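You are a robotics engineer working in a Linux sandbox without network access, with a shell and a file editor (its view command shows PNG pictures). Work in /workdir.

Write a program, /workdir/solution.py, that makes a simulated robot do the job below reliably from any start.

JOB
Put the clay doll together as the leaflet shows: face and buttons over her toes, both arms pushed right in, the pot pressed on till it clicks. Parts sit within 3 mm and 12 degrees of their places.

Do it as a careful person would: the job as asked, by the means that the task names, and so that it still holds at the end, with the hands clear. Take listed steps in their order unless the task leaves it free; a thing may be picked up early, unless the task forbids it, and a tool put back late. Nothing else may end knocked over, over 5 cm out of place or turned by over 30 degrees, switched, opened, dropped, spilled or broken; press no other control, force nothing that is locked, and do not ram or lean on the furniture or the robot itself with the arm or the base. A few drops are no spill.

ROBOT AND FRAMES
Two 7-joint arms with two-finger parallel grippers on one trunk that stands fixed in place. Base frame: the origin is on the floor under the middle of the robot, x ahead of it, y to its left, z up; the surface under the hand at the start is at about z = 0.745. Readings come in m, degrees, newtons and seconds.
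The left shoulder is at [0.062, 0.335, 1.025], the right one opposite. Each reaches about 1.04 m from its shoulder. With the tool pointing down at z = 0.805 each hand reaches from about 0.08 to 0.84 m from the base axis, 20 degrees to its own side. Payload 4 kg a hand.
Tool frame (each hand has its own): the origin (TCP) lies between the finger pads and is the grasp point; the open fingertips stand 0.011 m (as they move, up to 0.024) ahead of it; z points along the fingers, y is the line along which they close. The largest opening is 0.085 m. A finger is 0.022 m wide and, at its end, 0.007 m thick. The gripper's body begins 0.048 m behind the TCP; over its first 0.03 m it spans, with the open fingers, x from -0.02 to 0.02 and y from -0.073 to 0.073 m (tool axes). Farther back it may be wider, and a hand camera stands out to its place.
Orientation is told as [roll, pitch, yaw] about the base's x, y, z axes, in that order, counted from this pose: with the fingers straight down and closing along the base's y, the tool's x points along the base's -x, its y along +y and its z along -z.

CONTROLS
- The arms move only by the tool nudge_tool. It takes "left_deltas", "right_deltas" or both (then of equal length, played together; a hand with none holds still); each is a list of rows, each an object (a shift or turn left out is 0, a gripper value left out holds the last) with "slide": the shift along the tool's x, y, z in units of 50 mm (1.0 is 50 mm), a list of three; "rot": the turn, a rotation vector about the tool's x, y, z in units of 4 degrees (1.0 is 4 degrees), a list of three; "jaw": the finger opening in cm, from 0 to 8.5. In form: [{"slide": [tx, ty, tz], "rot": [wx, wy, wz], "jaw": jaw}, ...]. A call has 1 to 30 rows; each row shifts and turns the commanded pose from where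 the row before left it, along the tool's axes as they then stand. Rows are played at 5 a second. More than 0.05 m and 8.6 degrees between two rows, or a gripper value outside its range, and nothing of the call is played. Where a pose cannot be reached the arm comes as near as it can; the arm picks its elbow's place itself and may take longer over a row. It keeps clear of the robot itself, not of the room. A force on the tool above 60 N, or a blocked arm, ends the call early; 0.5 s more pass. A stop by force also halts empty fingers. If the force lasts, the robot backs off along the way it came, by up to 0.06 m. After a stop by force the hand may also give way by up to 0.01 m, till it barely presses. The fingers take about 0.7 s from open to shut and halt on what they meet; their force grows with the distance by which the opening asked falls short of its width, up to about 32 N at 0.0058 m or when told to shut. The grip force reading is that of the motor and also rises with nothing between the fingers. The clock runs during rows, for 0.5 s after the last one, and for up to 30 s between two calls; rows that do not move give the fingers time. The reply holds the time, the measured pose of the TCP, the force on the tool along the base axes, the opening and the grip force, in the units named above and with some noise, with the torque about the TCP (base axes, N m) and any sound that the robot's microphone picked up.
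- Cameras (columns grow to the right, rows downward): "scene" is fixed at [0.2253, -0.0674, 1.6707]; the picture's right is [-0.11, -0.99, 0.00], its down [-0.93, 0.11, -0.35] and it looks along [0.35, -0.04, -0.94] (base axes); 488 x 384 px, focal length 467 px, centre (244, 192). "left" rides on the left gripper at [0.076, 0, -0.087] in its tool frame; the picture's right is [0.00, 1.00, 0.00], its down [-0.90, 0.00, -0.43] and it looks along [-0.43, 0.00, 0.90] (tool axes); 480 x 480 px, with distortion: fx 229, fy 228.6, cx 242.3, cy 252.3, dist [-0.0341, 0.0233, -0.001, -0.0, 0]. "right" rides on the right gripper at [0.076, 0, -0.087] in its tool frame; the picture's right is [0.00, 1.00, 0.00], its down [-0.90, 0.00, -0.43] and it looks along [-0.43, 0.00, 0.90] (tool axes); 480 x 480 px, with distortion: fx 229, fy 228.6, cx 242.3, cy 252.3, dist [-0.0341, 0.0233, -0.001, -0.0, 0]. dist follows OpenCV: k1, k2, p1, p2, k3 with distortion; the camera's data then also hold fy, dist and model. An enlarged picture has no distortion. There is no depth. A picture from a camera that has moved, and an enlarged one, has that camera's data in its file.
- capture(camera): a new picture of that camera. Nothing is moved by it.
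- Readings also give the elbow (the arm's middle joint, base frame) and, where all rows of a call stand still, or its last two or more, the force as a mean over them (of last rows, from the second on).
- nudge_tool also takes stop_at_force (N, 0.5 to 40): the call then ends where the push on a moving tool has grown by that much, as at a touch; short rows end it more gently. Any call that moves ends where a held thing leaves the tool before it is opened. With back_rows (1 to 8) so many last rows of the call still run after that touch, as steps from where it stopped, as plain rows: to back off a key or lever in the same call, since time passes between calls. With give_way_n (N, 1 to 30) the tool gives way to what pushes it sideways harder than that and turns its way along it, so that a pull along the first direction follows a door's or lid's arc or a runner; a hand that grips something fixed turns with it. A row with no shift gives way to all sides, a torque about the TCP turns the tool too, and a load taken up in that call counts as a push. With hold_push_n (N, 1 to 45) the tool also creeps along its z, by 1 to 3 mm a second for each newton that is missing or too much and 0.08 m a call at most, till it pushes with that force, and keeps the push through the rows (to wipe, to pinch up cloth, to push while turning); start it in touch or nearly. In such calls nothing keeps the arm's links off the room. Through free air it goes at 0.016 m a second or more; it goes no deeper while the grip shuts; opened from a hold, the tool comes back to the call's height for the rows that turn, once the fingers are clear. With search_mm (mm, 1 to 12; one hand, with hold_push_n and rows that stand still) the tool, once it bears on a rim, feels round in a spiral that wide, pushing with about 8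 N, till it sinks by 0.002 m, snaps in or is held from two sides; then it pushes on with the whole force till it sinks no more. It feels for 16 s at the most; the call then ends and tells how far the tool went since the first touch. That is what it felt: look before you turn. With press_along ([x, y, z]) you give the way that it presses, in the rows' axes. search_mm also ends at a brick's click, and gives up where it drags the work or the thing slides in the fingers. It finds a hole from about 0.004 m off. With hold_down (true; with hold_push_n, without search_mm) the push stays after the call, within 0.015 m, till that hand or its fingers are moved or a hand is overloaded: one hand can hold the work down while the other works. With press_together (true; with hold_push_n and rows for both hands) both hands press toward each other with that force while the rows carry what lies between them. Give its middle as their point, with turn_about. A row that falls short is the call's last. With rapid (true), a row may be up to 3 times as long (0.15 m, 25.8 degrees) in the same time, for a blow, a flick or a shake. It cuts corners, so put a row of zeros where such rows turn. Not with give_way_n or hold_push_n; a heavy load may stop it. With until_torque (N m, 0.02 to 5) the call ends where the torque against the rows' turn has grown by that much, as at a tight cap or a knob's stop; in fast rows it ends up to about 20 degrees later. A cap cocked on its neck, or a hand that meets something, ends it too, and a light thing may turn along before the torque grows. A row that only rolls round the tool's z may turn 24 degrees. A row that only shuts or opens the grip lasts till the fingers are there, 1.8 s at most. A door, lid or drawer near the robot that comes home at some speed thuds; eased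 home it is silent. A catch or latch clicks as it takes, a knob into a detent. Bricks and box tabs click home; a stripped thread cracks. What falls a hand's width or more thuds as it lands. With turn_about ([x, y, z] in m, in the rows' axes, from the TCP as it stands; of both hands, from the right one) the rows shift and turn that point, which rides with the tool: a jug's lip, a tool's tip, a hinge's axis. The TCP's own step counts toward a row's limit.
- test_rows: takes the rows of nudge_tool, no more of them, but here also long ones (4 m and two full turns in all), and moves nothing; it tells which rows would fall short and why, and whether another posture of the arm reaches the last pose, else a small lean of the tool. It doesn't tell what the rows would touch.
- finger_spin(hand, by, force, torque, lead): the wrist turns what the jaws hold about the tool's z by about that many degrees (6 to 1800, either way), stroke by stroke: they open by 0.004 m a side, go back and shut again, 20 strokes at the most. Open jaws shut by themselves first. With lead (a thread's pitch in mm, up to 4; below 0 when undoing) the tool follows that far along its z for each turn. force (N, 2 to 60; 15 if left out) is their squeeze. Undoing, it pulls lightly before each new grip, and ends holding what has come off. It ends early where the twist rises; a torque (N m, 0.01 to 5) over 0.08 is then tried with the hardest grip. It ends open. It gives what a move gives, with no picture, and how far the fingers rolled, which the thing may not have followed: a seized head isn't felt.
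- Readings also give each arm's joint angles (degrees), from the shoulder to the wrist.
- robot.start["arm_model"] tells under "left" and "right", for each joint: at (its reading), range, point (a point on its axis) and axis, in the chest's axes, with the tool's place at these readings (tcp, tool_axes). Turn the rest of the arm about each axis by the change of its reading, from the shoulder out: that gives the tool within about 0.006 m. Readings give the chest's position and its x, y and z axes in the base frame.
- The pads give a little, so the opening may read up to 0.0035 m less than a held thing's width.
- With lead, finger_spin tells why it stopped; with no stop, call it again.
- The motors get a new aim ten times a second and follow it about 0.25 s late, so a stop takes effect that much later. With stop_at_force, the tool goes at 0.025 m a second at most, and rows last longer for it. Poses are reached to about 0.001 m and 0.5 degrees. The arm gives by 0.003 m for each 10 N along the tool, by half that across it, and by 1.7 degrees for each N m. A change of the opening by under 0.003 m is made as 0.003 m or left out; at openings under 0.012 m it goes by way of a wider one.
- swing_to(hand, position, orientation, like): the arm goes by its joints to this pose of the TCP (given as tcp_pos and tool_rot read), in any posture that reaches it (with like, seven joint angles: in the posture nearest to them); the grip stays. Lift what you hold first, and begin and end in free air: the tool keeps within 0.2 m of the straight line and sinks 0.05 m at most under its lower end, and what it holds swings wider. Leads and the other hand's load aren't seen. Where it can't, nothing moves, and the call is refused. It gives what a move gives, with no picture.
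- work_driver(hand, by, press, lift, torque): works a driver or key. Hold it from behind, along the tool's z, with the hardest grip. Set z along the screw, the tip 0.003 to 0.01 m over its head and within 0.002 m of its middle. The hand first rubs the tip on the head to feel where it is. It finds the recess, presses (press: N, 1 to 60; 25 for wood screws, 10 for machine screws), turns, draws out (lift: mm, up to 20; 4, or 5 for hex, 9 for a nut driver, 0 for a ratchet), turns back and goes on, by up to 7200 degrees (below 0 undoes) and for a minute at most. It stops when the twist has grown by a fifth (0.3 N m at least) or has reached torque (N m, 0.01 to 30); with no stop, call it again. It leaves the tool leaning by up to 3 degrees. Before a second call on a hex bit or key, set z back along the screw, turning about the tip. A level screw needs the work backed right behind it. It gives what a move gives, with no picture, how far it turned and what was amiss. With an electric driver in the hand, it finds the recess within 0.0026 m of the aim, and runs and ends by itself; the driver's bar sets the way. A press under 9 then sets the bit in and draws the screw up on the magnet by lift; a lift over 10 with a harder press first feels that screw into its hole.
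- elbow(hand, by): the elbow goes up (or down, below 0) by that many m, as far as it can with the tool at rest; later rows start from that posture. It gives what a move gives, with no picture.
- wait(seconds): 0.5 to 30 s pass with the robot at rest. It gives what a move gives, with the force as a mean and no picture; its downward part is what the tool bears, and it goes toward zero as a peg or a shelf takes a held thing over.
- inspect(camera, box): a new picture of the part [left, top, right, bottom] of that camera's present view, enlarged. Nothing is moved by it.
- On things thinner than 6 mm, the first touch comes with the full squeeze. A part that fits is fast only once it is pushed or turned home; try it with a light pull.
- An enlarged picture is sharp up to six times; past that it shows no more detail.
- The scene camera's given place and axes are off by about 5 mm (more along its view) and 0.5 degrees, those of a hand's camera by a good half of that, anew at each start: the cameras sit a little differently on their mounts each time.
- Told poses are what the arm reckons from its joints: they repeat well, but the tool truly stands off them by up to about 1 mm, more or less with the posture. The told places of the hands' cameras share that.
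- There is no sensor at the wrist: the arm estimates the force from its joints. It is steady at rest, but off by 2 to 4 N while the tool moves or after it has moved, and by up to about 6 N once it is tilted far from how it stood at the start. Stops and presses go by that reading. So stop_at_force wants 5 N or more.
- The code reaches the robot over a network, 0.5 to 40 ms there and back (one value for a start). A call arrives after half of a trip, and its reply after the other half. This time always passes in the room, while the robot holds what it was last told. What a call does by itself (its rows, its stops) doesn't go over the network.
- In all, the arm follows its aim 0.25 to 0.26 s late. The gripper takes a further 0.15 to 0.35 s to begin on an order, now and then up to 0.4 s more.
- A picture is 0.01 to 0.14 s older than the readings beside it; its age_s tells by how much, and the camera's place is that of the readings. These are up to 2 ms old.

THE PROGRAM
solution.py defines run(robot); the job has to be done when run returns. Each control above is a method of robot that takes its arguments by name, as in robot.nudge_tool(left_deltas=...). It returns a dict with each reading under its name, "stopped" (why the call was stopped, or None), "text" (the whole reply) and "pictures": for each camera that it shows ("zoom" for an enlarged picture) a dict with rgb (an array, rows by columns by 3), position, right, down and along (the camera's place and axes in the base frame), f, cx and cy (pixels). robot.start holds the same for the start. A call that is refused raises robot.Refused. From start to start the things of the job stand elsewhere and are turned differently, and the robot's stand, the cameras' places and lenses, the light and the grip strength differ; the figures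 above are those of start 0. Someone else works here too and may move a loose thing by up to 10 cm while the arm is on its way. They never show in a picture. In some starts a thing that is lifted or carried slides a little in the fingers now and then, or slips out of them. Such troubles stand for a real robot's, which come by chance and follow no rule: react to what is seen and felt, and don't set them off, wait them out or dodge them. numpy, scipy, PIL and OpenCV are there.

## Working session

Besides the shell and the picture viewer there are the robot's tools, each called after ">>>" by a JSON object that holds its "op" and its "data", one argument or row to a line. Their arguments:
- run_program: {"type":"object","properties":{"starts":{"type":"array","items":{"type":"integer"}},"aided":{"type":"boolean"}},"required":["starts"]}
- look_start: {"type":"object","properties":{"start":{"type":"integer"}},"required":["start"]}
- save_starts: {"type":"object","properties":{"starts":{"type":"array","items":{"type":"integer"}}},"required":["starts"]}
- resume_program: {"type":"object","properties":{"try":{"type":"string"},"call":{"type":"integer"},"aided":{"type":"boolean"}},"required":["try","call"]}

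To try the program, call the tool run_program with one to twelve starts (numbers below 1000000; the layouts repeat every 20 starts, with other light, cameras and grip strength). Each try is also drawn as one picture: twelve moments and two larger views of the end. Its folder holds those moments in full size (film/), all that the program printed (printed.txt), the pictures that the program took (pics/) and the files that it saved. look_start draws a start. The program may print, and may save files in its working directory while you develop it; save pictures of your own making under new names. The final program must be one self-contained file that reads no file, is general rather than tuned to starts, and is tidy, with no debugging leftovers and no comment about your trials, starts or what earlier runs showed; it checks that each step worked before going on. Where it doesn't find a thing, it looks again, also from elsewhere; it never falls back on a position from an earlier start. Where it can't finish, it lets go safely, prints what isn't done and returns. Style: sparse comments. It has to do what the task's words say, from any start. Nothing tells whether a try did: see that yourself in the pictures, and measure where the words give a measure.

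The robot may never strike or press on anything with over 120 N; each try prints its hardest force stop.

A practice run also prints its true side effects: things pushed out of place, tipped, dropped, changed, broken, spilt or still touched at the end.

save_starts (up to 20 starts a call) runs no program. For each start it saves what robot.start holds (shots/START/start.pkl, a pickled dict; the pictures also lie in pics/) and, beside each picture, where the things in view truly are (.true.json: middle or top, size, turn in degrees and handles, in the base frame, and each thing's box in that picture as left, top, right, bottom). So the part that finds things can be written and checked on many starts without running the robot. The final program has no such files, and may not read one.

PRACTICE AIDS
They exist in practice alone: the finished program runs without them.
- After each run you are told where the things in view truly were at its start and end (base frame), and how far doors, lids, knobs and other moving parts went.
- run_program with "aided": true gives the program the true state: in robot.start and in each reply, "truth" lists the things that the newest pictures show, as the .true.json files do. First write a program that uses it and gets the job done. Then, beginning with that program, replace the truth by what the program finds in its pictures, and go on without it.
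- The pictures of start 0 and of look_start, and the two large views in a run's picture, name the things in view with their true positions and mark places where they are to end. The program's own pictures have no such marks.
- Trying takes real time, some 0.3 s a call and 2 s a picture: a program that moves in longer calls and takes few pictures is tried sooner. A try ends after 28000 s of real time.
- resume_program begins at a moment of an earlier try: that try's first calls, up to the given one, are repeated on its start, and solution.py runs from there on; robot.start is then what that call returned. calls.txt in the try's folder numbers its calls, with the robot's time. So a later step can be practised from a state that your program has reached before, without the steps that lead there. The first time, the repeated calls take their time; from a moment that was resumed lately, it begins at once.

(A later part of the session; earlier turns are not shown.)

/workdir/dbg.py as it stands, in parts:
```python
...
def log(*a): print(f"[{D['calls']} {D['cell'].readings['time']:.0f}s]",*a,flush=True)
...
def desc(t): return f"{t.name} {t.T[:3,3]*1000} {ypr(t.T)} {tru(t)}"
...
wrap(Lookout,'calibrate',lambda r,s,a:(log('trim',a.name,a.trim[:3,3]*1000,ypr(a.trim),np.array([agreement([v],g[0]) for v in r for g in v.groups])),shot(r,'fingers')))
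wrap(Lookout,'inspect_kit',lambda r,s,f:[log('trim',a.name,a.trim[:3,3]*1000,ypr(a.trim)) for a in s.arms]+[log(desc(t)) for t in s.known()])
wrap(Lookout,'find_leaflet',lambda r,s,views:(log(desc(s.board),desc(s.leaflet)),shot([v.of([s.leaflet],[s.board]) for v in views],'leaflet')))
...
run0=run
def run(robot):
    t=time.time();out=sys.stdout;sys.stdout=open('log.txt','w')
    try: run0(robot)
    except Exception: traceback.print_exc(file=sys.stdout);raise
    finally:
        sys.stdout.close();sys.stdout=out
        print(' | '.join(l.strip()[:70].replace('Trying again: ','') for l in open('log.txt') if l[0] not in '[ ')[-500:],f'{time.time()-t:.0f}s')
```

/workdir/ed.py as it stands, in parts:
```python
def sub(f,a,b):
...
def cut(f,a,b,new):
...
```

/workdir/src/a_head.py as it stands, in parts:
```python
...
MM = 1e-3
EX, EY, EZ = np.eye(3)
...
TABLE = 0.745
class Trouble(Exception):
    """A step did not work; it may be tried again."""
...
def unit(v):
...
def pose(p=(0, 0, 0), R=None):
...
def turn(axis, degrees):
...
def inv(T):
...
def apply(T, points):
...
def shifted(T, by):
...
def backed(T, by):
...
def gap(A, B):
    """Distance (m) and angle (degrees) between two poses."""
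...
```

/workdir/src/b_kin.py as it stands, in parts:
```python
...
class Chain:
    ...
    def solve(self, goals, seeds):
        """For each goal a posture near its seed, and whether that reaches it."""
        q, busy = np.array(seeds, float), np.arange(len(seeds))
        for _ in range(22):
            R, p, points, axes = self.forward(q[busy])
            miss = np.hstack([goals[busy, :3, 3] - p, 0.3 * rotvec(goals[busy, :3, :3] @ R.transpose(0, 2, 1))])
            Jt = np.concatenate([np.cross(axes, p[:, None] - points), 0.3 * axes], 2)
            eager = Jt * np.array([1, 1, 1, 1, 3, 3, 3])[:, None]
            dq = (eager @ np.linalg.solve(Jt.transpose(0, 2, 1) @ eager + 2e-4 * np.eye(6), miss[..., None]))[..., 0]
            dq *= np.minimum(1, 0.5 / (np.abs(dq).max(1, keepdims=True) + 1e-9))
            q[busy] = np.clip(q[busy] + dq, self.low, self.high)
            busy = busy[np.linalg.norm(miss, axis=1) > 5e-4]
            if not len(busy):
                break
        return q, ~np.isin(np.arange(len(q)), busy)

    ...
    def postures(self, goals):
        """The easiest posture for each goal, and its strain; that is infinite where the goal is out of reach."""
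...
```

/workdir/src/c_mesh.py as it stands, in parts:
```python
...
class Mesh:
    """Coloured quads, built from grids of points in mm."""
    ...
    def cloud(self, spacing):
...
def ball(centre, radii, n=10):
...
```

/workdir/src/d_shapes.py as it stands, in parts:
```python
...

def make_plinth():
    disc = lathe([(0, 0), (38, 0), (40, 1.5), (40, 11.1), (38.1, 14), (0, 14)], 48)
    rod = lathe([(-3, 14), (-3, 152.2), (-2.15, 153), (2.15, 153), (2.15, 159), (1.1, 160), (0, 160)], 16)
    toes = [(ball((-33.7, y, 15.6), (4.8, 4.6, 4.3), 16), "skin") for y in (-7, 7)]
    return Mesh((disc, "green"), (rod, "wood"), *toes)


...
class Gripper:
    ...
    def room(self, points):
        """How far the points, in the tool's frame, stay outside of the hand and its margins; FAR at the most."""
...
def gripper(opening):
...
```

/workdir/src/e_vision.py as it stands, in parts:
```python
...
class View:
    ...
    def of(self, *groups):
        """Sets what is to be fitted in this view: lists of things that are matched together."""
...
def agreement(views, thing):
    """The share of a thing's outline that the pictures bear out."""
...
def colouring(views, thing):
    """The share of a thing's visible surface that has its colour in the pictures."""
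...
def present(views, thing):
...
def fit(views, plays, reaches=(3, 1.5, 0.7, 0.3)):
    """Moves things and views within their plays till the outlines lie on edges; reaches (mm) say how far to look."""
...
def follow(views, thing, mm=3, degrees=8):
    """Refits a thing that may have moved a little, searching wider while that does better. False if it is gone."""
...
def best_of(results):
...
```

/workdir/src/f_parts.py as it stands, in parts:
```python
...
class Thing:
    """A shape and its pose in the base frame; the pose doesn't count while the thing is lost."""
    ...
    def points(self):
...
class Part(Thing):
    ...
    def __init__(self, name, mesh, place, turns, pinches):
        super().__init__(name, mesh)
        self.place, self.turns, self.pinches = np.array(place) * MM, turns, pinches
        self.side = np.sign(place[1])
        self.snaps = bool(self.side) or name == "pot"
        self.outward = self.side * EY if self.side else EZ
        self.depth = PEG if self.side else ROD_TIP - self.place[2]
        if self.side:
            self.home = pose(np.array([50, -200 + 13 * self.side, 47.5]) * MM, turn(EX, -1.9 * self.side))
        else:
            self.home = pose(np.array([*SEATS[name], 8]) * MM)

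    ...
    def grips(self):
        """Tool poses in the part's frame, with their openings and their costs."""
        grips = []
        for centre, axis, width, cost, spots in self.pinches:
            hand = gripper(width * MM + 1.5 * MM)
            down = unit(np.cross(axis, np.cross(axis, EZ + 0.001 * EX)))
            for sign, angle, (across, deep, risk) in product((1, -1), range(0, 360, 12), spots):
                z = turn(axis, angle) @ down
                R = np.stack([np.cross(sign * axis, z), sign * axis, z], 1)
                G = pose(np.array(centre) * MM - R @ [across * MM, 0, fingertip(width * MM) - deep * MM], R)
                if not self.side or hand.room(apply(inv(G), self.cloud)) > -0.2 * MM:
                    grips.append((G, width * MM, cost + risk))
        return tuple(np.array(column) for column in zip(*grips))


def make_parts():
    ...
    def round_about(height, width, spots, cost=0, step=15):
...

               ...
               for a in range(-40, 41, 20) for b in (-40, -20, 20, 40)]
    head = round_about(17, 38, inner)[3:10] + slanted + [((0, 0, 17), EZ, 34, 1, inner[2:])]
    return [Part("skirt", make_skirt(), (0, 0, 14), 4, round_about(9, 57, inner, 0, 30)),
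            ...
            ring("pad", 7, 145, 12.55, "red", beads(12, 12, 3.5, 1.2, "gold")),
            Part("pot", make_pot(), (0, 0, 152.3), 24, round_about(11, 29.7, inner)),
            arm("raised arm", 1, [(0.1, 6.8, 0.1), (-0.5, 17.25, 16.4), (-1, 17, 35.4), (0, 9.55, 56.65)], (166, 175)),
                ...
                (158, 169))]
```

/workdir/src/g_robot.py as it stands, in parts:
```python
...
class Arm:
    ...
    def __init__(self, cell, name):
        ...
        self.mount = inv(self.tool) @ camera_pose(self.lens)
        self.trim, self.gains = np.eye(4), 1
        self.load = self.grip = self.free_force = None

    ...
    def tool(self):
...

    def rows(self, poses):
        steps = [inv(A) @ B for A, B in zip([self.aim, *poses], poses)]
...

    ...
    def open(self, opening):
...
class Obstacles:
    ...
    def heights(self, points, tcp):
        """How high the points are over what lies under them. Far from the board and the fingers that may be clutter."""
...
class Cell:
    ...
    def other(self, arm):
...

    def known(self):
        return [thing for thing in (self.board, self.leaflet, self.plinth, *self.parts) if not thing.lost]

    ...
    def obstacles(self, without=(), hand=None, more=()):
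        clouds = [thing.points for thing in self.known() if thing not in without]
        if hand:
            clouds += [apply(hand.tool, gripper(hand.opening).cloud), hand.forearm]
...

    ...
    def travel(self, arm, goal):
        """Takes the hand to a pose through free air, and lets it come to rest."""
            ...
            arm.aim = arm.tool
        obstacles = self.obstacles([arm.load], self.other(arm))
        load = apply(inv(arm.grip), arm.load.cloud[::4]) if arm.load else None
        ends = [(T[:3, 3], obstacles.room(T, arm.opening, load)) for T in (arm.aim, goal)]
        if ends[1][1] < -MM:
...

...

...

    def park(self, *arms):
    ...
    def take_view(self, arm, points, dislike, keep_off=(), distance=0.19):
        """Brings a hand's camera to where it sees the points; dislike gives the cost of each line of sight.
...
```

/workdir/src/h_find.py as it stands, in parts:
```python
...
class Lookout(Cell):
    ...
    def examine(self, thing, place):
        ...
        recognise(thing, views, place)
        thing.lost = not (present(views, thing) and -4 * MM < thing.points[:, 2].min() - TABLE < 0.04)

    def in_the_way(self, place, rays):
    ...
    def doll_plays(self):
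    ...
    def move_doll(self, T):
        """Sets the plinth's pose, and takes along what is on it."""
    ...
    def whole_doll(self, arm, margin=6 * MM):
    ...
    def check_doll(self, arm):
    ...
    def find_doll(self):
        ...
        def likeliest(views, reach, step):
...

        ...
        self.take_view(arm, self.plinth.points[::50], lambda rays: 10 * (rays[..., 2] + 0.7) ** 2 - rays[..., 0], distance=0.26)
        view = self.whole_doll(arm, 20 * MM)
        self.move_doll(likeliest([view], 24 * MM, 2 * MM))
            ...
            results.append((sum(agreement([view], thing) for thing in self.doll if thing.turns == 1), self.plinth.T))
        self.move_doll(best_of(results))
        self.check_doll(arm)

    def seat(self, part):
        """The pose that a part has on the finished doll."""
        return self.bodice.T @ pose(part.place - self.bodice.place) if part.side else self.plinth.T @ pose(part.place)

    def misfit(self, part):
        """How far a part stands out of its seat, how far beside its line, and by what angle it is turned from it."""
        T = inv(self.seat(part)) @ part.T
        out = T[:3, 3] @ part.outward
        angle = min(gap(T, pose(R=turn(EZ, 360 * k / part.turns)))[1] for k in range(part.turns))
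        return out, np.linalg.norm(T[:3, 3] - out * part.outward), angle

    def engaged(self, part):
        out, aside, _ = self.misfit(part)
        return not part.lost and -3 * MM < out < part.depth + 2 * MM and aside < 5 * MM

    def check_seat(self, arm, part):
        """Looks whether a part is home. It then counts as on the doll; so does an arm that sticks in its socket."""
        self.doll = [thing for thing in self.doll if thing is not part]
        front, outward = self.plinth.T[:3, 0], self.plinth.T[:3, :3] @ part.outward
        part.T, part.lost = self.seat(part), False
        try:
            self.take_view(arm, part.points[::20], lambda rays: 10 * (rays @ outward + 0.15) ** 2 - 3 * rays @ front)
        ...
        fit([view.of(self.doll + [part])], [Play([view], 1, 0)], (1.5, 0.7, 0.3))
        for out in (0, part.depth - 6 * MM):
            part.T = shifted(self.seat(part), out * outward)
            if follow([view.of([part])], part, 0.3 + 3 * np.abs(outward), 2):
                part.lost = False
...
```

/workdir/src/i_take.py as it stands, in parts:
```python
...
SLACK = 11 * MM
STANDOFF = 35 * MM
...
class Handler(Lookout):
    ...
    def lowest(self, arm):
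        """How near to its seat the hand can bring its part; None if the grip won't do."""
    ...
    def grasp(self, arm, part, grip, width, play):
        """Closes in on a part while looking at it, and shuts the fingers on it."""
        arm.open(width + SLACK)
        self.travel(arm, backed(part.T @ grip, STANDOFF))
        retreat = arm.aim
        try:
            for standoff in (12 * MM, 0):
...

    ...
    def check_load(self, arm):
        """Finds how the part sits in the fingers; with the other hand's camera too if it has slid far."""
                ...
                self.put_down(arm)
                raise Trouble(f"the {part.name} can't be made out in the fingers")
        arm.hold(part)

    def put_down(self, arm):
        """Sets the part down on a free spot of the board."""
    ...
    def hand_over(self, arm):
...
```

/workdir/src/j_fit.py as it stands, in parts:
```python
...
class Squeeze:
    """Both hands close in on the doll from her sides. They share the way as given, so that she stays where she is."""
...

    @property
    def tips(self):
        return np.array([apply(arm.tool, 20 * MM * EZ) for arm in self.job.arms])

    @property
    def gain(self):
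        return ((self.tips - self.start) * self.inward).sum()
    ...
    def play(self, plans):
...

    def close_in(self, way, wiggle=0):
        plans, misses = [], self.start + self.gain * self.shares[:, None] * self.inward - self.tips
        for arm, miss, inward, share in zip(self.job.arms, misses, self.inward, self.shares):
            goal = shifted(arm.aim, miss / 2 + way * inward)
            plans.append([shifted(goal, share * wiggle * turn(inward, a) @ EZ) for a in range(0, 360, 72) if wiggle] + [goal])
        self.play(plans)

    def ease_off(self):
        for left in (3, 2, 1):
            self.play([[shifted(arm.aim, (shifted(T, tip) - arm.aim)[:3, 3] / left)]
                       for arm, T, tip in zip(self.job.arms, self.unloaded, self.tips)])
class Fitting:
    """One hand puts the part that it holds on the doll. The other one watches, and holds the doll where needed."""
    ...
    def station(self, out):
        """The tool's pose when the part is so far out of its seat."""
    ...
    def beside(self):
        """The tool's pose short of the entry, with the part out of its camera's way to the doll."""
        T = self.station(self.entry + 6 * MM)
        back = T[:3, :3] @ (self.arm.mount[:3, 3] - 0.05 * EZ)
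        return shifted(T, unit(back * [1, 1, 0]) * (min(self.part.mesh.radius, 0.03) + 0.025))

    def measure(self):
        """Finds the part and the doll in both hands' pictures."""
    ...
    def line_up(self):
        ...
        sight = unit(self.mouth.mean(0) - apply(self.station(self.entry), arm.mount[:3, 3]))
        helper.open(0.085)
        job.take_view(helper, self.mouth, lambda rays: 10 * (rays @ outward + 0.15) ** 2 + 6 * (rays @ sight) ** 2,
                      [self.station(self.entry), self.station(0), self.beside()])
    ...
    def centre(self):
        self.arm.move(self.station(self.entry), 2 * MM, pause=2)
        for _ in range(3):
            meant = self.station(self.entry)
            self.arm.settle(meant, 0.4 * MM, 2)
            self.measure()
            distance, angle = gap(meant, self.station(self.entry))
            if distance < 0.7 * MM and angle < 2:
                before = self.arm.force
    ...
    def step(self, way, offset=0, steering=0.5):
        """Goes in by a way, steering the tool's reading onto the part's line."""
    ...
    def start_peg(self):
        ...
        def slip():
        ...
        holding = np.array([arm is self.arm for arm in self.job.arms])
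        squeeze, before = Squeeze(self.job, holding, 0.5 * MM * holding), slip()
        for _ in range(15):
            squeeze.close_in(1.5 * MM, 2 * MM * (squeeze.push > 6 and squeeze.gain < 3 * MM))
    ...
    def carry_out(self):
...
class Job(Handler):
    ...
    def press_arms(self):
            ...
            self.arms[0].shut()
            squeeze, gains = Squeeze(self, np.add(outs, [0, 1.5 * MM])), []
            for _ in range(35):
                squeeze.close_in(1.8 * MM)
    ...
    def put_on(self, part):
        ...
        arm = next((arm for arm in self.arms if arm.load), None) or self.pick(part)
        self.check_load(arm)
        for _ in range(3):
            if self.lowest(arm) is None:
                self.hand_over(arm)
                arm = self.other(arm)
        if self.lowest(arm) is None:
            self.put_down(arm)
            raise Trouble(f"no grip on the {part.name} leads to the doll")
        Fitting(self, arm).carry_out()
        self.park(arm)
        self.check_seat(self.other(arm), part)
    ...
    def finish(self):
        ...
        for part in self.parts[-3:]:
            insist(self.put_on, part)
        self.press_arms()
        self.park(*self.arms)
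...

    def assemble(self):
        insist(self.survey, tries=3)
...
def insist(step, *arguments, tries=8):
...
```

```bash
cd /workdir && grep -h "GRASP .* arm" runs/029*/log.txt runs/021*/log.txt | cut -c1-130; ./tb 029_start8 22 0 | cut -c1-200; ./lg 029_start8 0 9999 | grep -E "SEAT.*(arm|pot)" | tail -4;  for s in 1 19; do ./lg 029_start$s/ 0 9999 | grep -E "SEAT.*(arm|pot)" | tail -3; grep "gain" runs/029_start$s/log.txt | tail -1; done; cat ed.py
```

```text
[540 796s] GRASP raised arm left az -88 tilt 38 axis [-1.    0.   -0.02] centre in tool [ 9.29 -0.89 22.07]
[627 929s] GRASP lowered arm right az 90 tilt 50 axis [1. 0. 0.] centre in tool [-1.13 -6.7  30.19]
[541 802s] GRASP raised arm left az -88 tilt 38 axis [-1.    0.   -0.02] centre in tool [ 9.29 -0.89 22.07]
[633 922s] GRASP lowered arm right az 90 tilt 38 axis [1. 0. 0.] centre in tool [ 1.03 -6.7  31.74]
[543 778s] GRASP raised arm left az -87 tilt 26 axis [-1.    0.   -0.02] centre in tool [10.68 -0.89 19.97]
[517 729s] GRASP raised arm left az -88 tilt 38 axis [-1.    0.   -0.02] centre in tool [ 9.29 -0.89 22.07]
[601 852s] GRASP lowered arm right az 90 tilt 38 axis [1. 0. 0.] centre in tool [ 1.03 -6.7  31.74]
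[517 761s] GRASP raised arm left az -90 tilt 38 axis [-1. -0. -0.] centre in tool [23.12  0.   -1.28]
[650 962s] GRASP raised arm left az -91 tilt 67 axis [-1. -0. -0.] centre in tool [28.89  0.    5.25]
[735 1082s] GRASP raised arm left az -91 tilt 66 axis [-1. -0. -0.] centre in tool [28.89  0.    5.25]
[516 755s] GRASP raised arm left az -90 tilt 38 axis [-1. -0. -0.] centre in tool [23.12  0.   -1.28]
[647 954s] GRASP raised arm left az -91 tilt 66 axis [-1. -0. -0.] centre in tool [28.89  0.    5.25]
[725 1067s] GRASP raised arm left az -92 tilt 42 axis [-1. -0. -0.] centre in tool [23.12  0.   -1.28]
[513 752s] GRASP raised arm left az -90 tilt 38 axis [-1. -0. -0.] centre in tool [23.12  0.   -1.28]
[639 915s] GRASP lowered arm right az 90 tilt 38 axis [1. 0. 0.] centre in tool [ 1.03 -6.7  31.74]
[10 18s] trim left [0.52 1.43 -6.52] [0. 0.02 -0.04] [0.78 0.81 0.79 0.82 0.76 0.75]
[734 1027s] SEAT lowered arm True [0.35 0.13 1.13]
[778 1086s] SEAT pot True [-0.01 0.07 0.3]
[781 1089s] SEAT raised arm True [-0.25 0.31 3.12]
[784 1092s] SEAT lowered arm True [0.35 0.07 0.95]
[755 1099s]    gain 11.2 push 43.9 [ 1.3 -8.3 -1.3] [ 1.5  2.8 -0.1] 8.6 0.0 t1 y-2 [ 1. 23. 34.] t0 y-1 [ -9. -22.  -9.] t2 y2
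[745 1074s]    gain 7.0 push 29.6 [ 1.7 -1.   0.5] [ 0.9  6.  -0.9] 8.0 0.0 t0 y-1 [ 1. 23. 33.] t1 y-1 [ -8. -23.  -9.] t2 y1
def sub(f,a,b):
    f='/workdir/'+f;s=open(f).read();assert s.count(a)==1,(f,a,s.count(a));open(f,'w').write(s.replace(a,b))
def cut(f,a,b,new):
    f='/workdir/'+f;s=open(f).read();i=s.index(a);j=s.index(b,i) if b else len(s);open(f,'w').write(s[:i]+new+s[j:])awk: fatal: cannot open file `/workdir/runs/029_start1/calls.txt/log.txt' for reading: Not a directory
awk: fatal: cannot open file `/workdir/runs/029_start19/calls.txt/log.txt' for reading: Not a directory
```

```bash
cd /workdir && ./lg 029_start8 672 735 "travel|come" | tail -32 | cut -c1-150; echo; grep -E "SEAT" runs/029_start1/log.txt | tail -3;  grep -E "SEAT" runs/029_start19/log.txt | tail -3
```

```text
[674 938s] present 0.74 0.52 lowered arm [478.15 -51.86 849.09] [-0.25 -0.61 -1.96] d[1.43 0.74 1.41] yaw -2.0 tilt 1
[684 962s] present 0.82 0.92 plinth [478.02 -36.18 754.64] [-0.02 -0.04 -1.09] d[-0.03 -1.15 -0.36] yaw 0.0 tilt 0
[685 962s] present 0.85 0.76 lowered arm [477.2 -53.28 848.37] [1.12 0.1 -2.46] d[0.29 0.69 1.67] yaw -2.0 tilt 2
[685 962s] SEAT lowered arm True [0.87 0.1 1.49]
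[685 962s] === SAVED lowered arm
[704 990s] gain 2.4 push 1.1 [0.3 -0.6 0.3] [0.2 1.8 0.1] 8.0 0.0 t0 y-1 [2. 26. 36.] t8 y-6 [-8. -22. -9.] t2 y-2
[705 991s] gain 2.6 push 4.6 [0.3 -1.1 0.5] [0.5 1.5 0.1] 8.0 0.0 t1 y-1 [2. 27. 36.] t8 y-6 [-8. -22. -8.] t2 y-2
[706 991s] gain 2.8 push 7.3 [0.5 -1.2 0.6] [0.7 1.6 -0.1] 8.0 0.0 t1 y-1 [3. 26. 36.] t9 y-6 [-8. -22. -8.] t2 y-2
[707 992s] gain 3.4 push 11.2 [1.2 -2. 1.1] [1.2 1.4 0.1] 8.0 0.0 t1 y-1 [2. 26. 36.] t9 y-6 [-9. -22. -8.] t2 y-2
[708 993s] gain 3.7 push 14.4 [1. -2.3 1.2] [1. 1.4 0.1] 8.0 0.0 t1 y-1 [2. 25. 36.] t10 y-6 [-9. -22. -8.] t2 y-2
[709 994s] gain 4.4 push 16.9 [1.3 -2.6 0.8] [1. 1.8 -0.] 8.0 0.0 t1 y-1 [2. 25. 36.] t10 y-6 [-9. -22. -9.] t2 y-2
[710 994s] gain 4.9 push 19.7 [1.3 -2.8 0.7] [1. 2.1 -0.2] 8.0 0.0 t0 y-1 [2. 25. 36.] t10 y-6 [-9. -21. -9.] t2 y-2
[711 995s] gain 5.4 push 23.6 [1.3 -3.2 0.8] [0.9 2.1 -0.1] 8.0 0.0 t0 y-2 [2. 24. 36.] t11 y-5 [-9. -22. -9.] t2 y-1
[712 996s] gain 5.7 push 27.7 [1.7 -3.7 0.9] [1.1 2. -0.1] 8.0 0.0 t1 y-2 [2. 24. 36.] t11 y-6 [-9. -22. -9.] t2 y-1
[713 996s] gain 5.6 push 30.6 [1.9 -3.7 0.9] [1.2 1.9 -0.1] 8.0 0.0 t1 y-2 [2. 24. 36.] t10 y-6 [-8. -22. -9.] t2 y-2
[714 997s] gain 5.8 push 33.8 [2.1 -3.7 0.4] [1.2 2.1 -0.2] 8.0 0.0 t0 y-2 [2. 24. 36.] t10 y-6 [-8. -22. -9.] t2 y-2
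[715 998s] gain 6.0 push 35.5 [2. -3.9 0.1] [1.1 2.1 -0.2] 8.0 0.0 t0 y-2 [2. 24. 35.] t9 y-6 [-8. -22. -9.] t2 y-2
[727 1021s] present 0.76 0.85 plinth [479.68 -35.93 754.77] [-0.02 -0.03 -2.1] d[0.64 0.1 -0.23] yaw -1.0 tilt 0
[728 1021s] present 0.89 0.77 pot [479.6 -35.85 907.07] [0.07 0.23 -2.11] d[0.65 0.13 -0.43] yaw -61.0 tilt 0
[728 1021s] SEAT pot True [0.01 0.02 0.28]
[730 1024s] present 0.87 0.91 plinth [479.33 -35.8 755.12] [-0.02 -0.03 -1.91] d[0.29 0.24 0.12] yaw -1.0 tilt 0
[731 1024s] present 0.54 0.75 raised arm [481.49 -15.7 848.67] [2.62 -2.61 -2.69] d[-0.53 1.22 -2.03] yaw -8.0 tilt 8
[731 1024s] SEAT raised arm False [3.42 1.54 4.02]
[733 1027s] present 0.76 0.92 plinth [480.1 -36.01 754.98] [-0.02 -0.03 -2.93] d[1.05 0.02 -0.02] yaw -1.0 tilt 0
[734 1027s] present 0.85 0.78 lowered arm [478.76 -52.57 848.74] [0.84 0.05 -4.04] d[1.75 1.53 2.05] yaw -4.0 tilt 2
[734 1027s] SEAT lowered arm True [0.35 0.13 1.13]
Trying again: not right home: raised arm.
[734 1027s] === SAVED pot

[768 1124s] SEAT pot True [0.   0.07 0.38]
[771 1126s] SEAT raised arm True [-0.3   0.28  1.1 ]
[774 1129s] SEAT lowered arm True [0.54 0.17 1.26]
[758 1098s] SEAT pot True [0.05 0.15 0.16]
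[761 1101s] SEAT raised arm True [0.13 0.16 1.34]
[764 1104s] SEAT lowered arm True [0.49 0.07 0.51]
```

```bash
cd /workdir && grep -E "gain|SEAT raised|present.*raised" runs/029_start8/log.txt | sed -E 's/ +/ /g; s/\[ /[/g; s/ \]/]/g; s/TRUE //' | awk '{n=substr($1,2)+0; if((n>570&&n<605)||(n>695&&n<705)||n>740)print}' | cut -c1-150
```

```text
[578 819s] present 0.85 0.62 raised arm [477.74 -9.6 849.57] [0.16 0.54 -2.4] d[-0.75 -0.58 0.66] yaw -3.0 tilt 1
[579 820s] gain 0.2 push 1.3 [0.2 -0.1 -0.6] [0.1 0.1 0.] 8.3 23.7 t0 y-1 [1. 33. 33.] t0 y-2
[580 820s] gain 0.2 push 3.7 [0.5 -0.1 -0.6] [0.6 0.1 -0.] 8.3 23.7 t0 y-1 [1. 33. 33.] t0 y-2
[581 821s] gain 0.7 push 4.9 [0.7 -0.6 -0.1] [0.5 0.2 -0.] 8.3 23.7 t0 y-1 [1. 32. 34.] t1 y-2
[582 822s] gain 1.9 push 7.6 [1.2 -1.5 0.1] [0.6 0.4 -0.1] 8.3 23.7 t0 y-1 [1. 31. 34.] t2 y-3
[583 823s] gain 4.2 push 7.5~ [1.3 -3.2 1.9] [0.4 1.1 -0.1] 8.3 23.7 t0 y-1 [1. 29. 35.] t5 y-4
[584 824s] gain 4.5 push 10.5 [1.3 -3.4 2.] [0.3 1.1 -0.1] 8.3 23.7 t0 y-1 [1. 28. 35.] t6 y-4
[585 825s] gain 4.9 push 12.9 [1.6 -3.8 2.2] [0.4 1.1 -0.2] 8.3 23.7 t0 y-1 [1. 28. 35.] t7 y-5
[586 826s] gain 7.1 push 14.1 [1.7 -6.2 2.9] [0.4 1. -0.2] 8.0 23.7 t0 y-1 [2. 26. 35.] t10 y-5
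[590 828s] present 0.62 0.71 raised arm [481.13 -19.75 852.57] [1.03 -1.79 -2.53] d[0.54 -5.09 0.74] yaw -7.0 tilt 9
[601 852s] present 0.46 0.70 raised arm [479.82 -13.13 848.29] [3.53 -1.34 -1.88] d[0.33 0.33 -2.32] yaw -7.0 tilt 9
[601 852s] SEAT raised arm False [4.99 0.79 4.08]
[704 990s] gain 2.4 push 1.1 [0.3 -0.6 0.3] [0.2 1.8 0.1] 8.0 0.0 t0 y-1 [2. 26. 36.] t8 y-6 [-8. -22. -9.] t2 y-2
[751 1053s] gain 1.9 push 2.1 [0.2 -0.3 0.1] [0.1 1.6 0.1] 8.3 0.0 t0 y-4 [2. 25. 35.] t7 y-5 [-10. -21. -9.] t2 y-1
[752 1054s] gain 2.2 push 6.3 [0.6 -0.8 0.5] [0.5 1.4 0.1] 8.3 0.0 t0 y-4 [3. 25. 35.] t7 y-5 [-9. -22. -8.] t2 y-1
[753 1055s] gain 2.2 push 8.7 [0.7 -0.7 0.5] [0.6 1.5 0.] 8.3 0.0 t0 y-4 [2. 25. 35.] t7 y-5 [-9. -22. -8.] t2 y-1
[754 1055s] gain 2.3 push 12.4 [1. -1.1 0.6] [0.9 1.2 -0.1] 8.3 0.0 t1 y-4 [3. 25. 35.] t7 y-5 [-9. -21. -8.] t2 y-1
[755 1056s] gain 2.5 push 16.3 [1.3 -1.4 0.6] [1.1 1.1 -0.1] 8.3 0.0 t1 y-4 [2. 25. 36.] t7 y-5 [-10. -21. -8.] t2 y-1
[756 1057s] gain 2.5 push 19.3 [1.4 -1.4 0.5] [1.1 1.1 -0.1] 8.3 0.0 t1 y-4 [2. 25. 35.] t7 y-5 [-10. -21. -8.] t2 y-1
[757 1058s] gain 3.1 push 23.2 [1.3 -1.6 0.2] [1.1 1.5 -0.2] 8.3 0.0 t0 y-4 [2. 25. 35.] t7 y-5 [-10. -21. -8.] t1 y-1
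[758 1058s] gain 3.6 push 25.8 [1.2 -1.8 0.1] [0.8 1.8 -0.1] 8.0 0.0 t0 y-4 [3. 24. 35.] t7 y-5 [-9. -22. -9.] t1 y-1
[759 1059s] gain 3.7 push 29.0 [1.5 -2. 0.] [1.1 1.7 -0.1] 8.0 0.0 t0 y-4 [2. 24. 35.] t7 y-6 [-10. -22. -9.] t1 y-1
[760 1060s] gain 3.9 push 31.9 [1.5 -2.2 -0.1] [1.2 1.7 -0.1] 8.0 0.0 t0 y-4 [2. 25. 35.] t7 y-6 [-10. -21. -9.] t1 y0
[761 1060s] gain 4.1 push 34.7 [1.8 -2.5 0.1] [1.9 1.6 -0.] 8.0 0.0 t0 y-4 [3. 24. 35.] t7 y-6 [-9. -21. -8.] t1 y0
[762 1061s] gain 4.3 push 37.4 [1.7 -2.7 -0.1] [2. 1.6 -0.2] 8.0 0.0 t0 y-4 [3. 24. 35.] t7 y-6 [-9. -21. -9.] t1 y1
[763 1062s] gain 4.9 push 39.8 [1.1 -3.1 -0.6] [2.1 1.7 -0.2] 8.0 0.0 t0 y-4 [2. 24. 35.] t6 y-6 [-9. -21. -9.] t1 y1
[764 1063s] gain 8.5 push 39.7 [0.6 -6. -2.2] [1.9 2.5 -0.1] 8.3 0.0 t0 y-4 [2. 23. 34.] t0 y-4 [-9. -22. -8.] t1 y1
[765 1063s] gain 8.6 push 42.5 [0.7 -6. -2.3] [2. 2.6 -0.1] 8.3 0.0 t0 y-4 [2. 24. 33.] t1 y-4 [-9. -22. -9.] t1 y1
[781 1089s] present 0.82 0.79 raised arm [481.59 -19.81 849.14] [-0.61 -0.4 -6.6] d[-0.86 -0.43 0.15] yaw -8.0 tilt 1
[781 1089s] SEAT raised arm True [-0.25 0.31 3.12]
```

```bash
cd /workdir && for r in 029_start1 029_start19 028_start4; do echo $r; grep -E "gain|SEAT .* arm" runs/$r/log.txt | sed -E 's/ +/ /g; s/\[ /[/g; s/ \]/]/g; s/TRUE //; s/^\[[0-9]+ [0-9]+s\] //' | grep -v " 0.0 t" | sed -E 's/ (8|13)\.[0-9] 2[34]\.[0-9] t[0-9] y-?[0-9]//' | awk '!/push [-0-3]\./' | cut -c1-120; done
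```

```text
029_start1
Trying again: the pot isn't where it was.
gain 0.5 push 5.2 [0.5 -0.5 -0.3] [0.5 0. 0.] [0. 33. 33.] t1 y-1
gain 0.7 push 7.6 [0.9 -0.6 -0.2] [1.1 0.1 -0.1] [1. 32. 33.] t1 y-1
gain 2.4 push 8.1~ [1. -1.8 0.4] [1. 0.6 -0.1] [1. 31. 34.] t1 y-3
gain 3.0 push 9.8~ [1.3 -2.6 1.] [1. 0.5 -0.1] [1. 30. 34.] t3 y-3
gain 3.2 push 11.9 [1.2 -2.7 1.] [1. 0.6 -0.1] [1. 30. 34.] t3 y-3
gain 4.3 push 13.1 [1.3 -3.7 1.8] [0.9 0.6 -0.2] [1. 29. 34.] t5 y-3
gain 5.0 push 15.2 [1.7 -4.3 2.3] [0.9 0.6 -0.2] [1. 28. 34.] t6 y-3
SEAT raised arm False [6.47 1.67 4.66]
gain -0.0 push 4.0 [0.9 0. -0.3] [0.6 -0. -0.5] 24.2 13.7 t0 y2 [1. 28. 35.] t5 y-5 [-7. -31. -8.] t1 y-2
gain 0.6 push 6.7 [1.1 0. -0.3] [1. 0.7 -0.6] 24.2 13.7 t0 y2 [1. 28. 35.] t5 y-5 [-7. -30. -8.] t1 y-2
gain 2.2 push 6.7~ [0.9 -0.7 -0.2] [0.9 1.4 -0.5] 24.2 13.7 t1 y2 [0. 29. 34.] t4 y-4 [-7. -28. -8.] t1 y-2
gain 3.2 push 7.6~ [0.9 -1. -0.1] [0.6 2.1 -0.5] 24.2 13.7 t1 y2 [0. 29. 34.] t4 y-4 [-7. -28. -8.] t1 y-2
gain 3.2 push 9.6 [0.9 -0.9 -0.1] [0.6 2.3 -0.5] 24.2 13.7 t1 y2 [0. 29. 34.] t4 y-4 [-7. -27. -8.] t1 y-2
gain 4.2 push 11.0 [1. -0.9 -0.1] [0.8 3.3 -0.3] 24.2 13.7 t1 y2 [0. 29. 34.] t4 y-4 [-7. -26. -8.] t1 y-2
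gain 6.5 push 12.1 [1. -1.3 -0.4] [0.9 5.2 -0.4] 24.2 13.7 t1 y2 [1. 29. 34.] t4 y-5 [-7. -25. -8.] t1 y-2
gain 9.1 push 11.9 [1. -2.1 -0.5] [0.3 7. -0.2] 24.2 13.7 t2 y1 [1. 29. 34.] t4 y-4 [-7. -23. -8.] t1 y-1
gain 9.8 push 13.8 [1. -2.1 -0.5] [0.2 7.7 -0.3] 24.2 13.7 t2 y1 [1. 29. 34.] t4 y-4 [-7. -22. -8.] t1 y-1
gain 10.1 push 15.8 [1. -1.5 -0.] [0.9 8.6 0.2] 24.2 13.7 t2 y2 [1. 29. 34.] t3 y-5 [-7. -22. -7.] t1 y-2
SEAT lowered arm True [0.87 0.44 2.84]
SEAT raised arm True [-0.3 0.28 1.1]
SEAT lowered arm True [0.54 0.17 1.26]
029_start19
gain 0.9 push 4.0 [0. -0.8 -0.2] [0.1 0.1 -0.] [1. 31. 33.] t0 y-2
gain 1.9 push 5.9 [0.4 -1.5 -0.3] [0.4 0.5 -0.1] [0. 31. 33.] t0 y-2
gain 2.8 push 7.9 [0.8 -2.1 -0.1] [0.6 0.7 -0.3] [0. 30. 33.] t0 y-2
gain 4.6 push 9.1~ [0.8 -3.5 -0.1] [0.7 1.1 -0.2] [0. 27. 33.] t0 y-1
gain 5.1 push 10.4 [0.8 -4.1 0.1] [0.8 1. -0.3] [0. 28. 33.] t0 y-1
gain 7.5 push 11.3 [0.8 -6.5 -0.1] [0.8 1.1 -0.3] [0. 24. 33.] t0 y-1
gain 9.1 push 11.9 [0.6 -7.8 0.1] [0.7 1.3 -0.2] [0. 23. 33.] t0 y-1
gain 9.1 push 14.8 [0.7 -7.9 0.] [0.8 1.2 -0.3] [0. 23. 33.] t0 y-1
SEAT raised arm True [-0.02 0.08 0.09]
gain 0.4 push 5.1 [0.3 0. 0.1] [0.2 0.4 -0.2] 23.7 13.6 t1 y0 [1. 24. 34.] t0 y-2 [-8. -31. -8.] t2 y-1
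gain 0.7 push 7.2 [0.3 -0.1 -0.] [0.1 0.6 -0.4] 23.7 13.6 t1 y0 [1. 24. 34.] t0 y-1 [-8. -31. -8.] t2 y-1
gain 2.3 push 8.7~ [0.5 -0.5 -0.] [0. 1.8 -0.3] 23.7 13.6 t1 y0 [0. 23. 34.] t0 y-1 [-9. -29. -8.] t2 y-2
gain 2.9 push 10.9~ [0.6 -0.9 -0.] [0.3 2. -0.3] 23.7 13.6 t1 y0 [0. 23. 34.] t0 y-1 [-8. -29. -8.] t2 y-2
gain 3.8 push 12.1~ [0.8 -1.1 0.] [0.9 2.7 -0.] 23.7 13.6 t1 y0 [0. 24. 34.] t0 y-1 [-8. -28. -8.] t2 y-2
gain 4.0 push 14.5 [0.8 -0.9 -0.1] [0.7 3.1 -0.2] 23.7 13.6 t1 y0 [0. 23. 34.] t0 y-1 [-8. -28. -8.] t2 y-2
SEAT lowered arm False [5.2 0.27 1.71]
SEAT raised arm True [0.13 0.16 1.34]
SEAT lowered arm True [0.49 0.07 0.51]
028_start4
gain 0.2 push 4.7 [0.3 -0.1 -0.4] [0.4 0.1 -0.] [0. 33. 33.] t1 y-1
gain 1.0 push 6.6 [0.5 -0.5 -0.3] [0.5 0.5 -0.4] [0. 33. 33.] t1 y-1
gain 1.7 push 8.3~ [0.5 -1.1 -0.2] [0.8 0.6 -0.4] [0. 31. 33.] t1 y-1
gain 2.5 push 9.7~ [0.6 -2. -0.2] [0.8 0.5 -0.5] [1. 32. 33.] t2 y-1
gain 2.9 push 11.8~ [0.8 -2.4 -0.2] [1. 0.5 -0.4] [1. 31. 33.] t2 y-1
gain 3.6 push 13.3~ [0.8 -3.1 -0.5] [1. 0.5 -0.5] [1. 31. 33.] t3 y0
gain 3.7 push 14.6 [0.8 -3.1 -0.5] [0.9 0.6 -0.4] [1. 31. 33.] t3 y0
gain 3.9 push 8.7 [-0.8 -3.7 0.2] [-0.3 0.2 0.3] [0. 30. 32.] t3 y-1
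gain 4.0 push 4.3 [-1.1 -4. 0.4] [-0.5 0. 0.7] [0. 30. 33.] t3 y-1
SEAT raised arm False [6.17 0.24 2.99]
gain 0.0 push 5.3 [0.3 -0.2 -0.] [0.3 -0.1 -0.6] 23.6 13.6 t0 y1 [0. 31. 33.] t3 y-1 [-8. -29. -8.] t1 y-1
gain 1.1 push 8.1 [0.5 -0.7 0.2] [0.8 0.4 -0.4] 23.6 13.6 t0 y1 [0. 30. 33.] t3 y-1 [-8. -29. -8.] t1 y-1
gain 2.7 push 9.1~ [0.7 -1.1 0.3] [1.2 1.6 -0.4] 23.6 13.6 t0 y1 [0. 31. 33.] t3 y-1 [-8. -27. -8.] t2 y-1
gain 3.9 push 10.3~ [0.6 -1.1 0.2] [0.8 2.8 -0.3] 23.6 13.6 t0 y1 [0. 31. 33.] t3 y-1 [-8. -26. -8.] t2 y0
gain 4.5 push 11.0 [0.6 -1.1 0.2] [0.6 3.4 -0.4] 23.6 13.6 t0 y1 [0. 31. 33.] t3 y-1 [-8. -25. -8.] t2 y0
gain 6.5 push 11.7 [0.7 -1.3 0.2] [0.6 5.2 -0.3] 23.6 13.6 t0 y1 [0. 31. 33.] t3 y-1 [-8. -23. -8.] t2 y0
gain 7.6 push 13.5 [0.8 -1.4 0.1] [0.9 6.2 0.] 23.6 13.6 t0 y1 [0. 31. 33.] t3 y-1 [-8. -22. -8.] t1 y0
gain 7.9 push 16.4 [0.8 -1.3 0.] [1.1 6.6 -0.1] 23.6 13.6 t0 y1 [0. 31. 33.] t4 y-1 [-8. -22. -8.] t1 y0
gain 7.5 push 7.2 [-0.3 -0.8 0.2] [-0.5 6.7 -0.1] 23.6 13.6 t0 y1 [0. 31. 33.] t4 y-1 [-7. -22. -8.] t1 y0
gain 7.8 push 4.0 [-0.7 -0.3 0.4] [-0.9 7.5 0.3] 23.6 13.6 t0 y1 [0. 31. 33.] t4 y-1 [-8. -22. -7.] t1 y0
SEAT lowered arm True [0.57 0.37 2.56]
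SEAT raised arm True [-0.23 0.75 3.41]
SEAT lowered arm True [0.46 0.08 3.43]
```

```bash
cd /workdir && cp -r src /tmp/src_029 && cat > /tmp/e1.py <<'E'
exec(open('/workdir/ed.py').read())
# IK: joints at their ends are left out
sub('src/b_kin.py','''            eager = Jt * np.array([1, 1, 1, 1, 3, 3, 3])[:, None]
''','''            at_end = (q[busy] <= self.low) | (q[busy] >= self.high)
            eager = Jt * np.where(at_end, 0.01, [1, 1, 1, 1, 3, 3, 3])[:, None]
''')
# shapes
sub('src/d_shapes.py','''def make_plinth():''','''def toes():
    return [(ball((-33.7, y, 15.6), (4.8, 4.6, 4.3), 16), "skin") for y in (-7, 7)]


def make_plinth():''')
sub('src/d_shapes.py','''    toes = [(ball((-33.7, y, 15.6), (4.8, 4.6, 4.3), 16), "skin") for y in (-7, 7)]
    return Mesh((disc, "green"), (rod, "wood"), *toes)''','''    return Mesh((disc, "green"), (rod, "wood"), *toes())''')
# parts
sub('src/f_parts.py','''        self.outward = self.side''','''        self.flat = np.ptp(mesh.vertices[:, 2]) < 10 * MM
        self.outward = self.side''')
sub('src/f_parts.py','''        return tuple(np.array(column) for column in zip(*grips))
''','''        return tuple(np.array(column, float) for column in zip(*grips))

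    def distrust(self, grip):
        """Makes the grips dearer that are like one that has failed."""
        grips, _, risks = self.grips
        risks += 1.5 * (np.einsum("nij,ij->n", grips[:, :3, :3], grip[:3, :3]) > 2.9)

    def face_up(self, up=EZ):
        """A ring is alike on both faces, so the upper one counts as its top."""
        if self.flat and self.T[:3, 2] @ up < 0:
            self.T = self.T @ pose(2 * self.mesh.centre, turn(EX, 180))
''')
sub('src/f_parts.py','''    head = round_about(17''','''    pot = round_about(11, 29.7, inner) + [((0, 0, 11), turn(EZ, a) @ turn(EY, b) @ EX, 29, b / 15, [inner[2], (0, 5, 0.6)])
                                          for a in range(0, 360, 30) for b in (15, 30)]
    head = round_about(17''')
sub('src/f_parts.py','24, round_about(11, 29.7, inner)),','24, pot),')
# cell
cut('src/g_robot.py','    def known(self):','        if hand:','''    def seat(self, part):
        """The pose that a part has on the finished doll."""
        return self.bodice.T @ pose(part.place - self.bodice.place) if part.side else self.plinth.T @ pose(part.place)

    def known(self):
        """Things with their poses. If the part that is next in turn is lost, it may be on the doll."""
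        things = [thing for thing in (self.board, self.leaflet, self.plinth) if thing.T is not None]
        things += [part for part in self.parts if not part.lost]
        due = [part for part in self.parts if part not in self.doll and self.plinth in things][:1]
        return [(thing, thing.T) for thing in things] + [(part, self.seat(part)) for part in due if part.lost]

    def screens(self):
        return self.known() + [(gripper(arm.opening), arm.tool) for arm in self.arms]

    def obstacles(self, without=(), hand=None, more=()):
        clouds = [apply(T, thing.cloud) for thing, T in self.known() if thing not in without]
''')
cut('src/h_find.py','    def seat(self, part):','    def misfit','')
sub('src/h_find.py','''        thing.lost = not (present(views, thing) and -4 * MM < thing.points[:, 2].min() - TABLE < 0.04)
''','''        height = self.obstacles().heights(thing.points, place).min()
        thing.lost = not (present(views, thing) and -8 * MM < height < 0.06)
        thing.T = shifted(thing.T, np.clip(-height, 0, 2 * MM) * EZ)
        thing.face_up()
''')
cut('src/h_find.py','''        view = self.whole_doll(arm, 20 * MM)''','''        self.move_doll(best_of(results))''','''        self.move_doll(likeliest([self.whole_doll(arm, 20 * MM)], 24 * MM, 2 * MM))
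        view = self.whole_doll(arm)
        fit([view], self.doll_plays()[:1], (4, 2, 1))
        T, feet, results = self.plinth.T, Thing("toes", Mesh(*toes())), []
        for angle in range(-180, 180, 6):
            self.move_doll(T @ pose(R=turn(EZ, angle)))
            fit([view], self.doll_plays()[:1], (1.5, 0.7))
            feet.T = self.plinth.T
            marks = [feet, *(part for part in self.doll[1:] if part.turns == 1)]
            results.append((sum(agreement([view], mark) + colouring([view], mark) for mark in marks) - abs(angle) / 360, feet.T))
''')
cut('src/h_find.py','''        part.T, part.lost = self.seat(part), False
        try:''','''        self.check_doll(arm)
        part.T = self.seat''','''        part.T, part.lost = self.seat(part), True
        self.take_view(arm, part.points[::20], lambda rays: 10 * (rays @ outward + 0.15) ** 2 - 3 * rays @ front)
''')
sub('src/h_find.py','''            if follow([view.of([part])], part, 0.3 + 3 * np.abs(outward), 2):''','''            if follow([view.of([part])], part, *leeway):''')
sub('src/h_find.py','''        for out in (0, part.depth - 6 * MM):''','''        leeway = ((1, 3, 2), (8, 2, 3)) if part.side else ((0.3, 0.3, 3), 2)
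        for out in (0, part.depth - 6 * MM):''')
# taking
sub('src/i_take.py','''        arm.open(width + SLACK)
        self.travel(arm, backed(part.T @ grip, STANDOFF))
        retreat = arm.aim
''','''        arm.grip, arm.attempts = grip, 0
        arm.open(width + SLACK)
        self.travel(arm, backed(part.T @ grip, STANDOFF))
        retreat = arm.aim
''')
sub('src/g_robot.py','''        self.trim, self.gains = np.eye(4), 1
''','''        self.trim, self.gains, self.attempts = np.eye(4), 1, 0
''')
sub('src/i_take.py','''                raise Trouble(f"the {part.name} can't be made out in the fingers")
''','''                raise Trouble(f"the {part.name} can't be made out in the fingers")
            part.face_up(-arm.tool[:3, 2])
''')
# fitting
cut('src/j_fit.py','    def close_in(','    def ease_off','''    def close_in(self, way, wiggle=0):
        """Steers both hands back to their lines, and goes on as far as they are in line with each other."""
        plans, misses = [], self.start + self.gain * self.shares[:, None] * self.inward - self.tips
        way *= np.clip(1.3 - np.linalg.norm(misses[0] - misses[1]) / (1.2 * MM), 0.25, 1)
        for arm, miss, inward, share in zip(self.job.arms, misses, self.inward, self.shares):
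            goal = shifted(arm.aim, miss * [0.6, 0.5, 0.8] + way * inward)
            plans.append([shifted(goal, share * wiggle * turn(inward, a) @ EZ) for a in range(0, 360, 72) if wiggle] + [goal])
        self.play(plans)

''')
cut('src/j_fit.py','''        T = self.station(self.entry + 6 * MM)
        back''','    def measure','''        arm, T = self.arm, self.station(self.entry + 6 * MM)
        way = unit(T[:3, :3] @ (arm.mount[:3, 3] - 0.05 * EZ) * [1, 1, 0]) * (min(self.part.mesh.radius, 0.03) + 0.025)
        poses = np.array([shifted(T, turn(EZ, angle) @ way) for angle in (0, 45, -45, 90, -90, 135, -135, 180)])
        obstacles = self.job.obstacles([self.part])
        return next((T for T in poses[np.isfinite(arm.chain.postures(poses)[1])]
                     if obstacles.room(T, arm.opening, arm.carried) > 4 * MM), T)

''')
sub('src/g_robot.py','''    def rows(self, poses):''','''    @property
    def carried(self):
        """Points of the load in the tool's frame."""
        return apply(inv(self.grip), self.load.cloud[::4]) if self.load else None

    def rows(self, poses):''')
sub('src/g_robot.py','''        obstacles = self.obstacles([arm.load], self.other(arm))
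        load = apply(inv(arm.grip), arm.load.cloud[::4]) if arm.load else None
''','''        obstacles, load = self.obstacles([arm.load], self.other(arm)), arm.carried
''')
sub('src/j_fit.py','''        helper.open(0.085)
        job.take_view''','''        if arm.side * (arm.tool - job.plinth.T)[1, 3] < 0.05:
            job.park(helper, arm)
        helper.open(0.085)
        job.take_view''')
sub('src/j_fit.py','''            distance, angle = gap(meant, self.station(self.entry))
            if distance < 0.7 * MM and angle < 2:''','''            distance, angle = gap(*(T @ inv(self.arm.grip) for T in (meant, self.station(self.entry))))
            if distance < 0.7 * MM and angle < (4 if self.part.flat else 2):''')
sub('src/j_fit.py','''        for _ in range(3):
            meant''','''        for _ in range(4):
            meant''')
sub('src/j_fit.py','''Squeeze(self.job, holding, 0.5 * MM * holding), slip()
        for _ in range(15):''','''Squeeze(self.job, holding, 0.3 * MM * holding), slip()
        for _ in range(25):''')
sub('src/j_fit.py','''            squeeze, gains = Squeeze(self, np.add(outs, [0, 1.5 * MM])), []
            for _ in range(35):''','''            sags = [(self.seat(part) - part.T)[2] @ [*6 * MM * part.outward, 1] for part in self.parts[-2:]]
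            squeeze, gains = Squeeze(self, np.add(outs, [0, 1.5 * MM]), sags), []
            for _ in range(60):''')
cut('src/j_fit.py','''        self.check_load(arm)
        for _ in range(3):''','''        Fitting(self, arm).carry_out()''','''        self.check_load(arm)
        for _ in range(3):
            if arm.attempts > 1 or self.lowest(arm) is None:
                self.hand_over(arm)
                arm = self.other(arm)
        if self.lowest(arm) is None:
            self.put_down(arm)
            raise Trouble(f"no grip on the {part.name} leads to the doll")
        arm.attempts += 1
''')
cut('src/j_fit.py','''    def assemble(self):''','''def run(robot)''','''    def insist(self, step, *parts, tries=10):
        """Repeats a step till it works: each time from rest, and less keen on the grips that were tried."""
        for left in reversed(range(tries)):
            grips = [arm.grip for arm in self.arms]
            try:
                return step(*parts)
            except Trouble as trouble:
                if not left:
                    raise
                print(f"Trying again: {trouble}.")
            for part, (arm, grip) in product(parts, zip(self.arms, grips)):
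                if arm.grip is not grip:
                    part.distrust(arm.grip)
            self.withdraw()

    def withdraw(self):
        for arm in 2 * sorted(self.arms, key=lambda arm: arm.load is not None):
            with suppress(Trouble):
                self.park(arm)

    def assemble(self):
        self.insist(self.survey, tries=3)
        for part in self.parts:
            self.insist(self.put_on, part)
        self.insist(self.finish, tries=4)

    def stand_clear(self):
        self.withdraw()
        for arm in self.arms:
            if arm.load:
                with suppress(Trouble):
                    self.put_down(arm)
        self.withdraw()


''')
sub('src/j_fit.py','''            insist(self.put_on, part)
        self.press''','''            self.insist(self.put_on, part)
        self.press''')
sub('dbg.py','[log(desc(t)) for t in s.known()]','[]')
E
python3 /tmp/e1.py && ./py /tmp/t1.py 2>&1 | cut -c1-260 | tail -42
```

```text
5040
Traceback (most recent call last):
  File "/tmp/t1.py", line 5, in <module>
    c=j.pick_costs(arm,p);print(arm.name,np.isfinite(c).sum())
  File "/workdir/src/i_take.py", line 70, in pick_costs
    return self.grip_costs(arm, self.obstacles([part]), tools, widths, self.way_out(part)) + 8 * tools[:, 2, 1] ** 2
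           ~~~~~~~~~~~~~~~^^^^^^^^^^^^^^^^^^^^^^^^^^^^^^^^^^^^^^^^^^^^^^^^^^^^^^^^^^^^^^^^
  File "/workdir/src/i_take.py", line 42, in grip_costs
    costs[free] += (arm.chain.postures(tools[free])[1] + arm.chain.postures(ends)[1]) / 2
                    ~~~~~~~~~~~~~~~~~~^^^^^^^^^^^^^
  File "/workdir/src/b_kin.py", line 64, in postures
    q, reached = self.solve(np.repeat(goals, m, 0), np.tile(EASY_POSTURES, (n, 1)))
                 ~~~~~~~~~~^^^^^^^^^^^^^^^^^^^^^^^^^^^^^^^^^^^^^^^^^^^^^^^^^^^^^^^^
  File "/workdir/src/b_kin.py", line 41, in solve
    eager = Jt * np.where(at_end, 0.01, [1, 1, 1, 1, 3, 3, 3])[:, None]
            ~~~^~~~~~~~~~~~~~~~~~~~~~~~~~~~~~~~~~~~~~~~~~~~~~~~~~~~~~~~
ValueError: operands could not be broadcast together with shapes (3,7,6) (3,1,7) 
```

```bash
cd /workdir && sed -i 's/\[1, 1, 1, 1, 3, 3, 3\])\[:, None\]/[1, 1, 1, 1, 3, 3, 3])[..., None]/' src/b_kin.py && time ./py /tmp/t1.py 2>&1 | cut -c1-230 | tail -42
```

```text
5040
left 0
1 0
   az 153 tilt 17 cam 0.0 inf inf [-0.83  0.47  0.29]
mount 1140 0
right 0
1 0
   az 153 tilt 17 cam 0.0 inf inf [-0.83  0.47  0.29]
mount 1140 0
az 38 tilt 37 cam 0.6 [np.float64(8.2), np.float64(12.8), np.float64(18.7), np.float64(20.8)] [(array([  0.,  39., -34., 102.,  59.,  12., -34.]), array([1.])), (array([ -2.,  34., -37.,  98.,  35.,  19., -12.]), array([0.43]))]
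az 38 tilt 37 cam 0.6 [np.float64(9.5), np.float64(14.0), np.float64(18.6), np.float64(21.4)] [(array([  1.,  39., -34., 102.,  57.,  12., -33.]), array([1.])), (array([ -2.,  34., -37.,  98.,  35.,  19., -12.]), array([0.42]))]
az 38 tilt 37 cam 0.6 [np.float64(13.1), np.float64(17.0), np.float64(18.7), np.float64(22.4)] [(array([  1.,  38., -33., 102.,  53.,  12., -29.]), array([1.])), (array([ -2.,  34., -37.,  98.,  34.,  20., -11.]), array([0.37]))]
real	0m8.035s
user	0m7.873s
sys	0m0.075s
```

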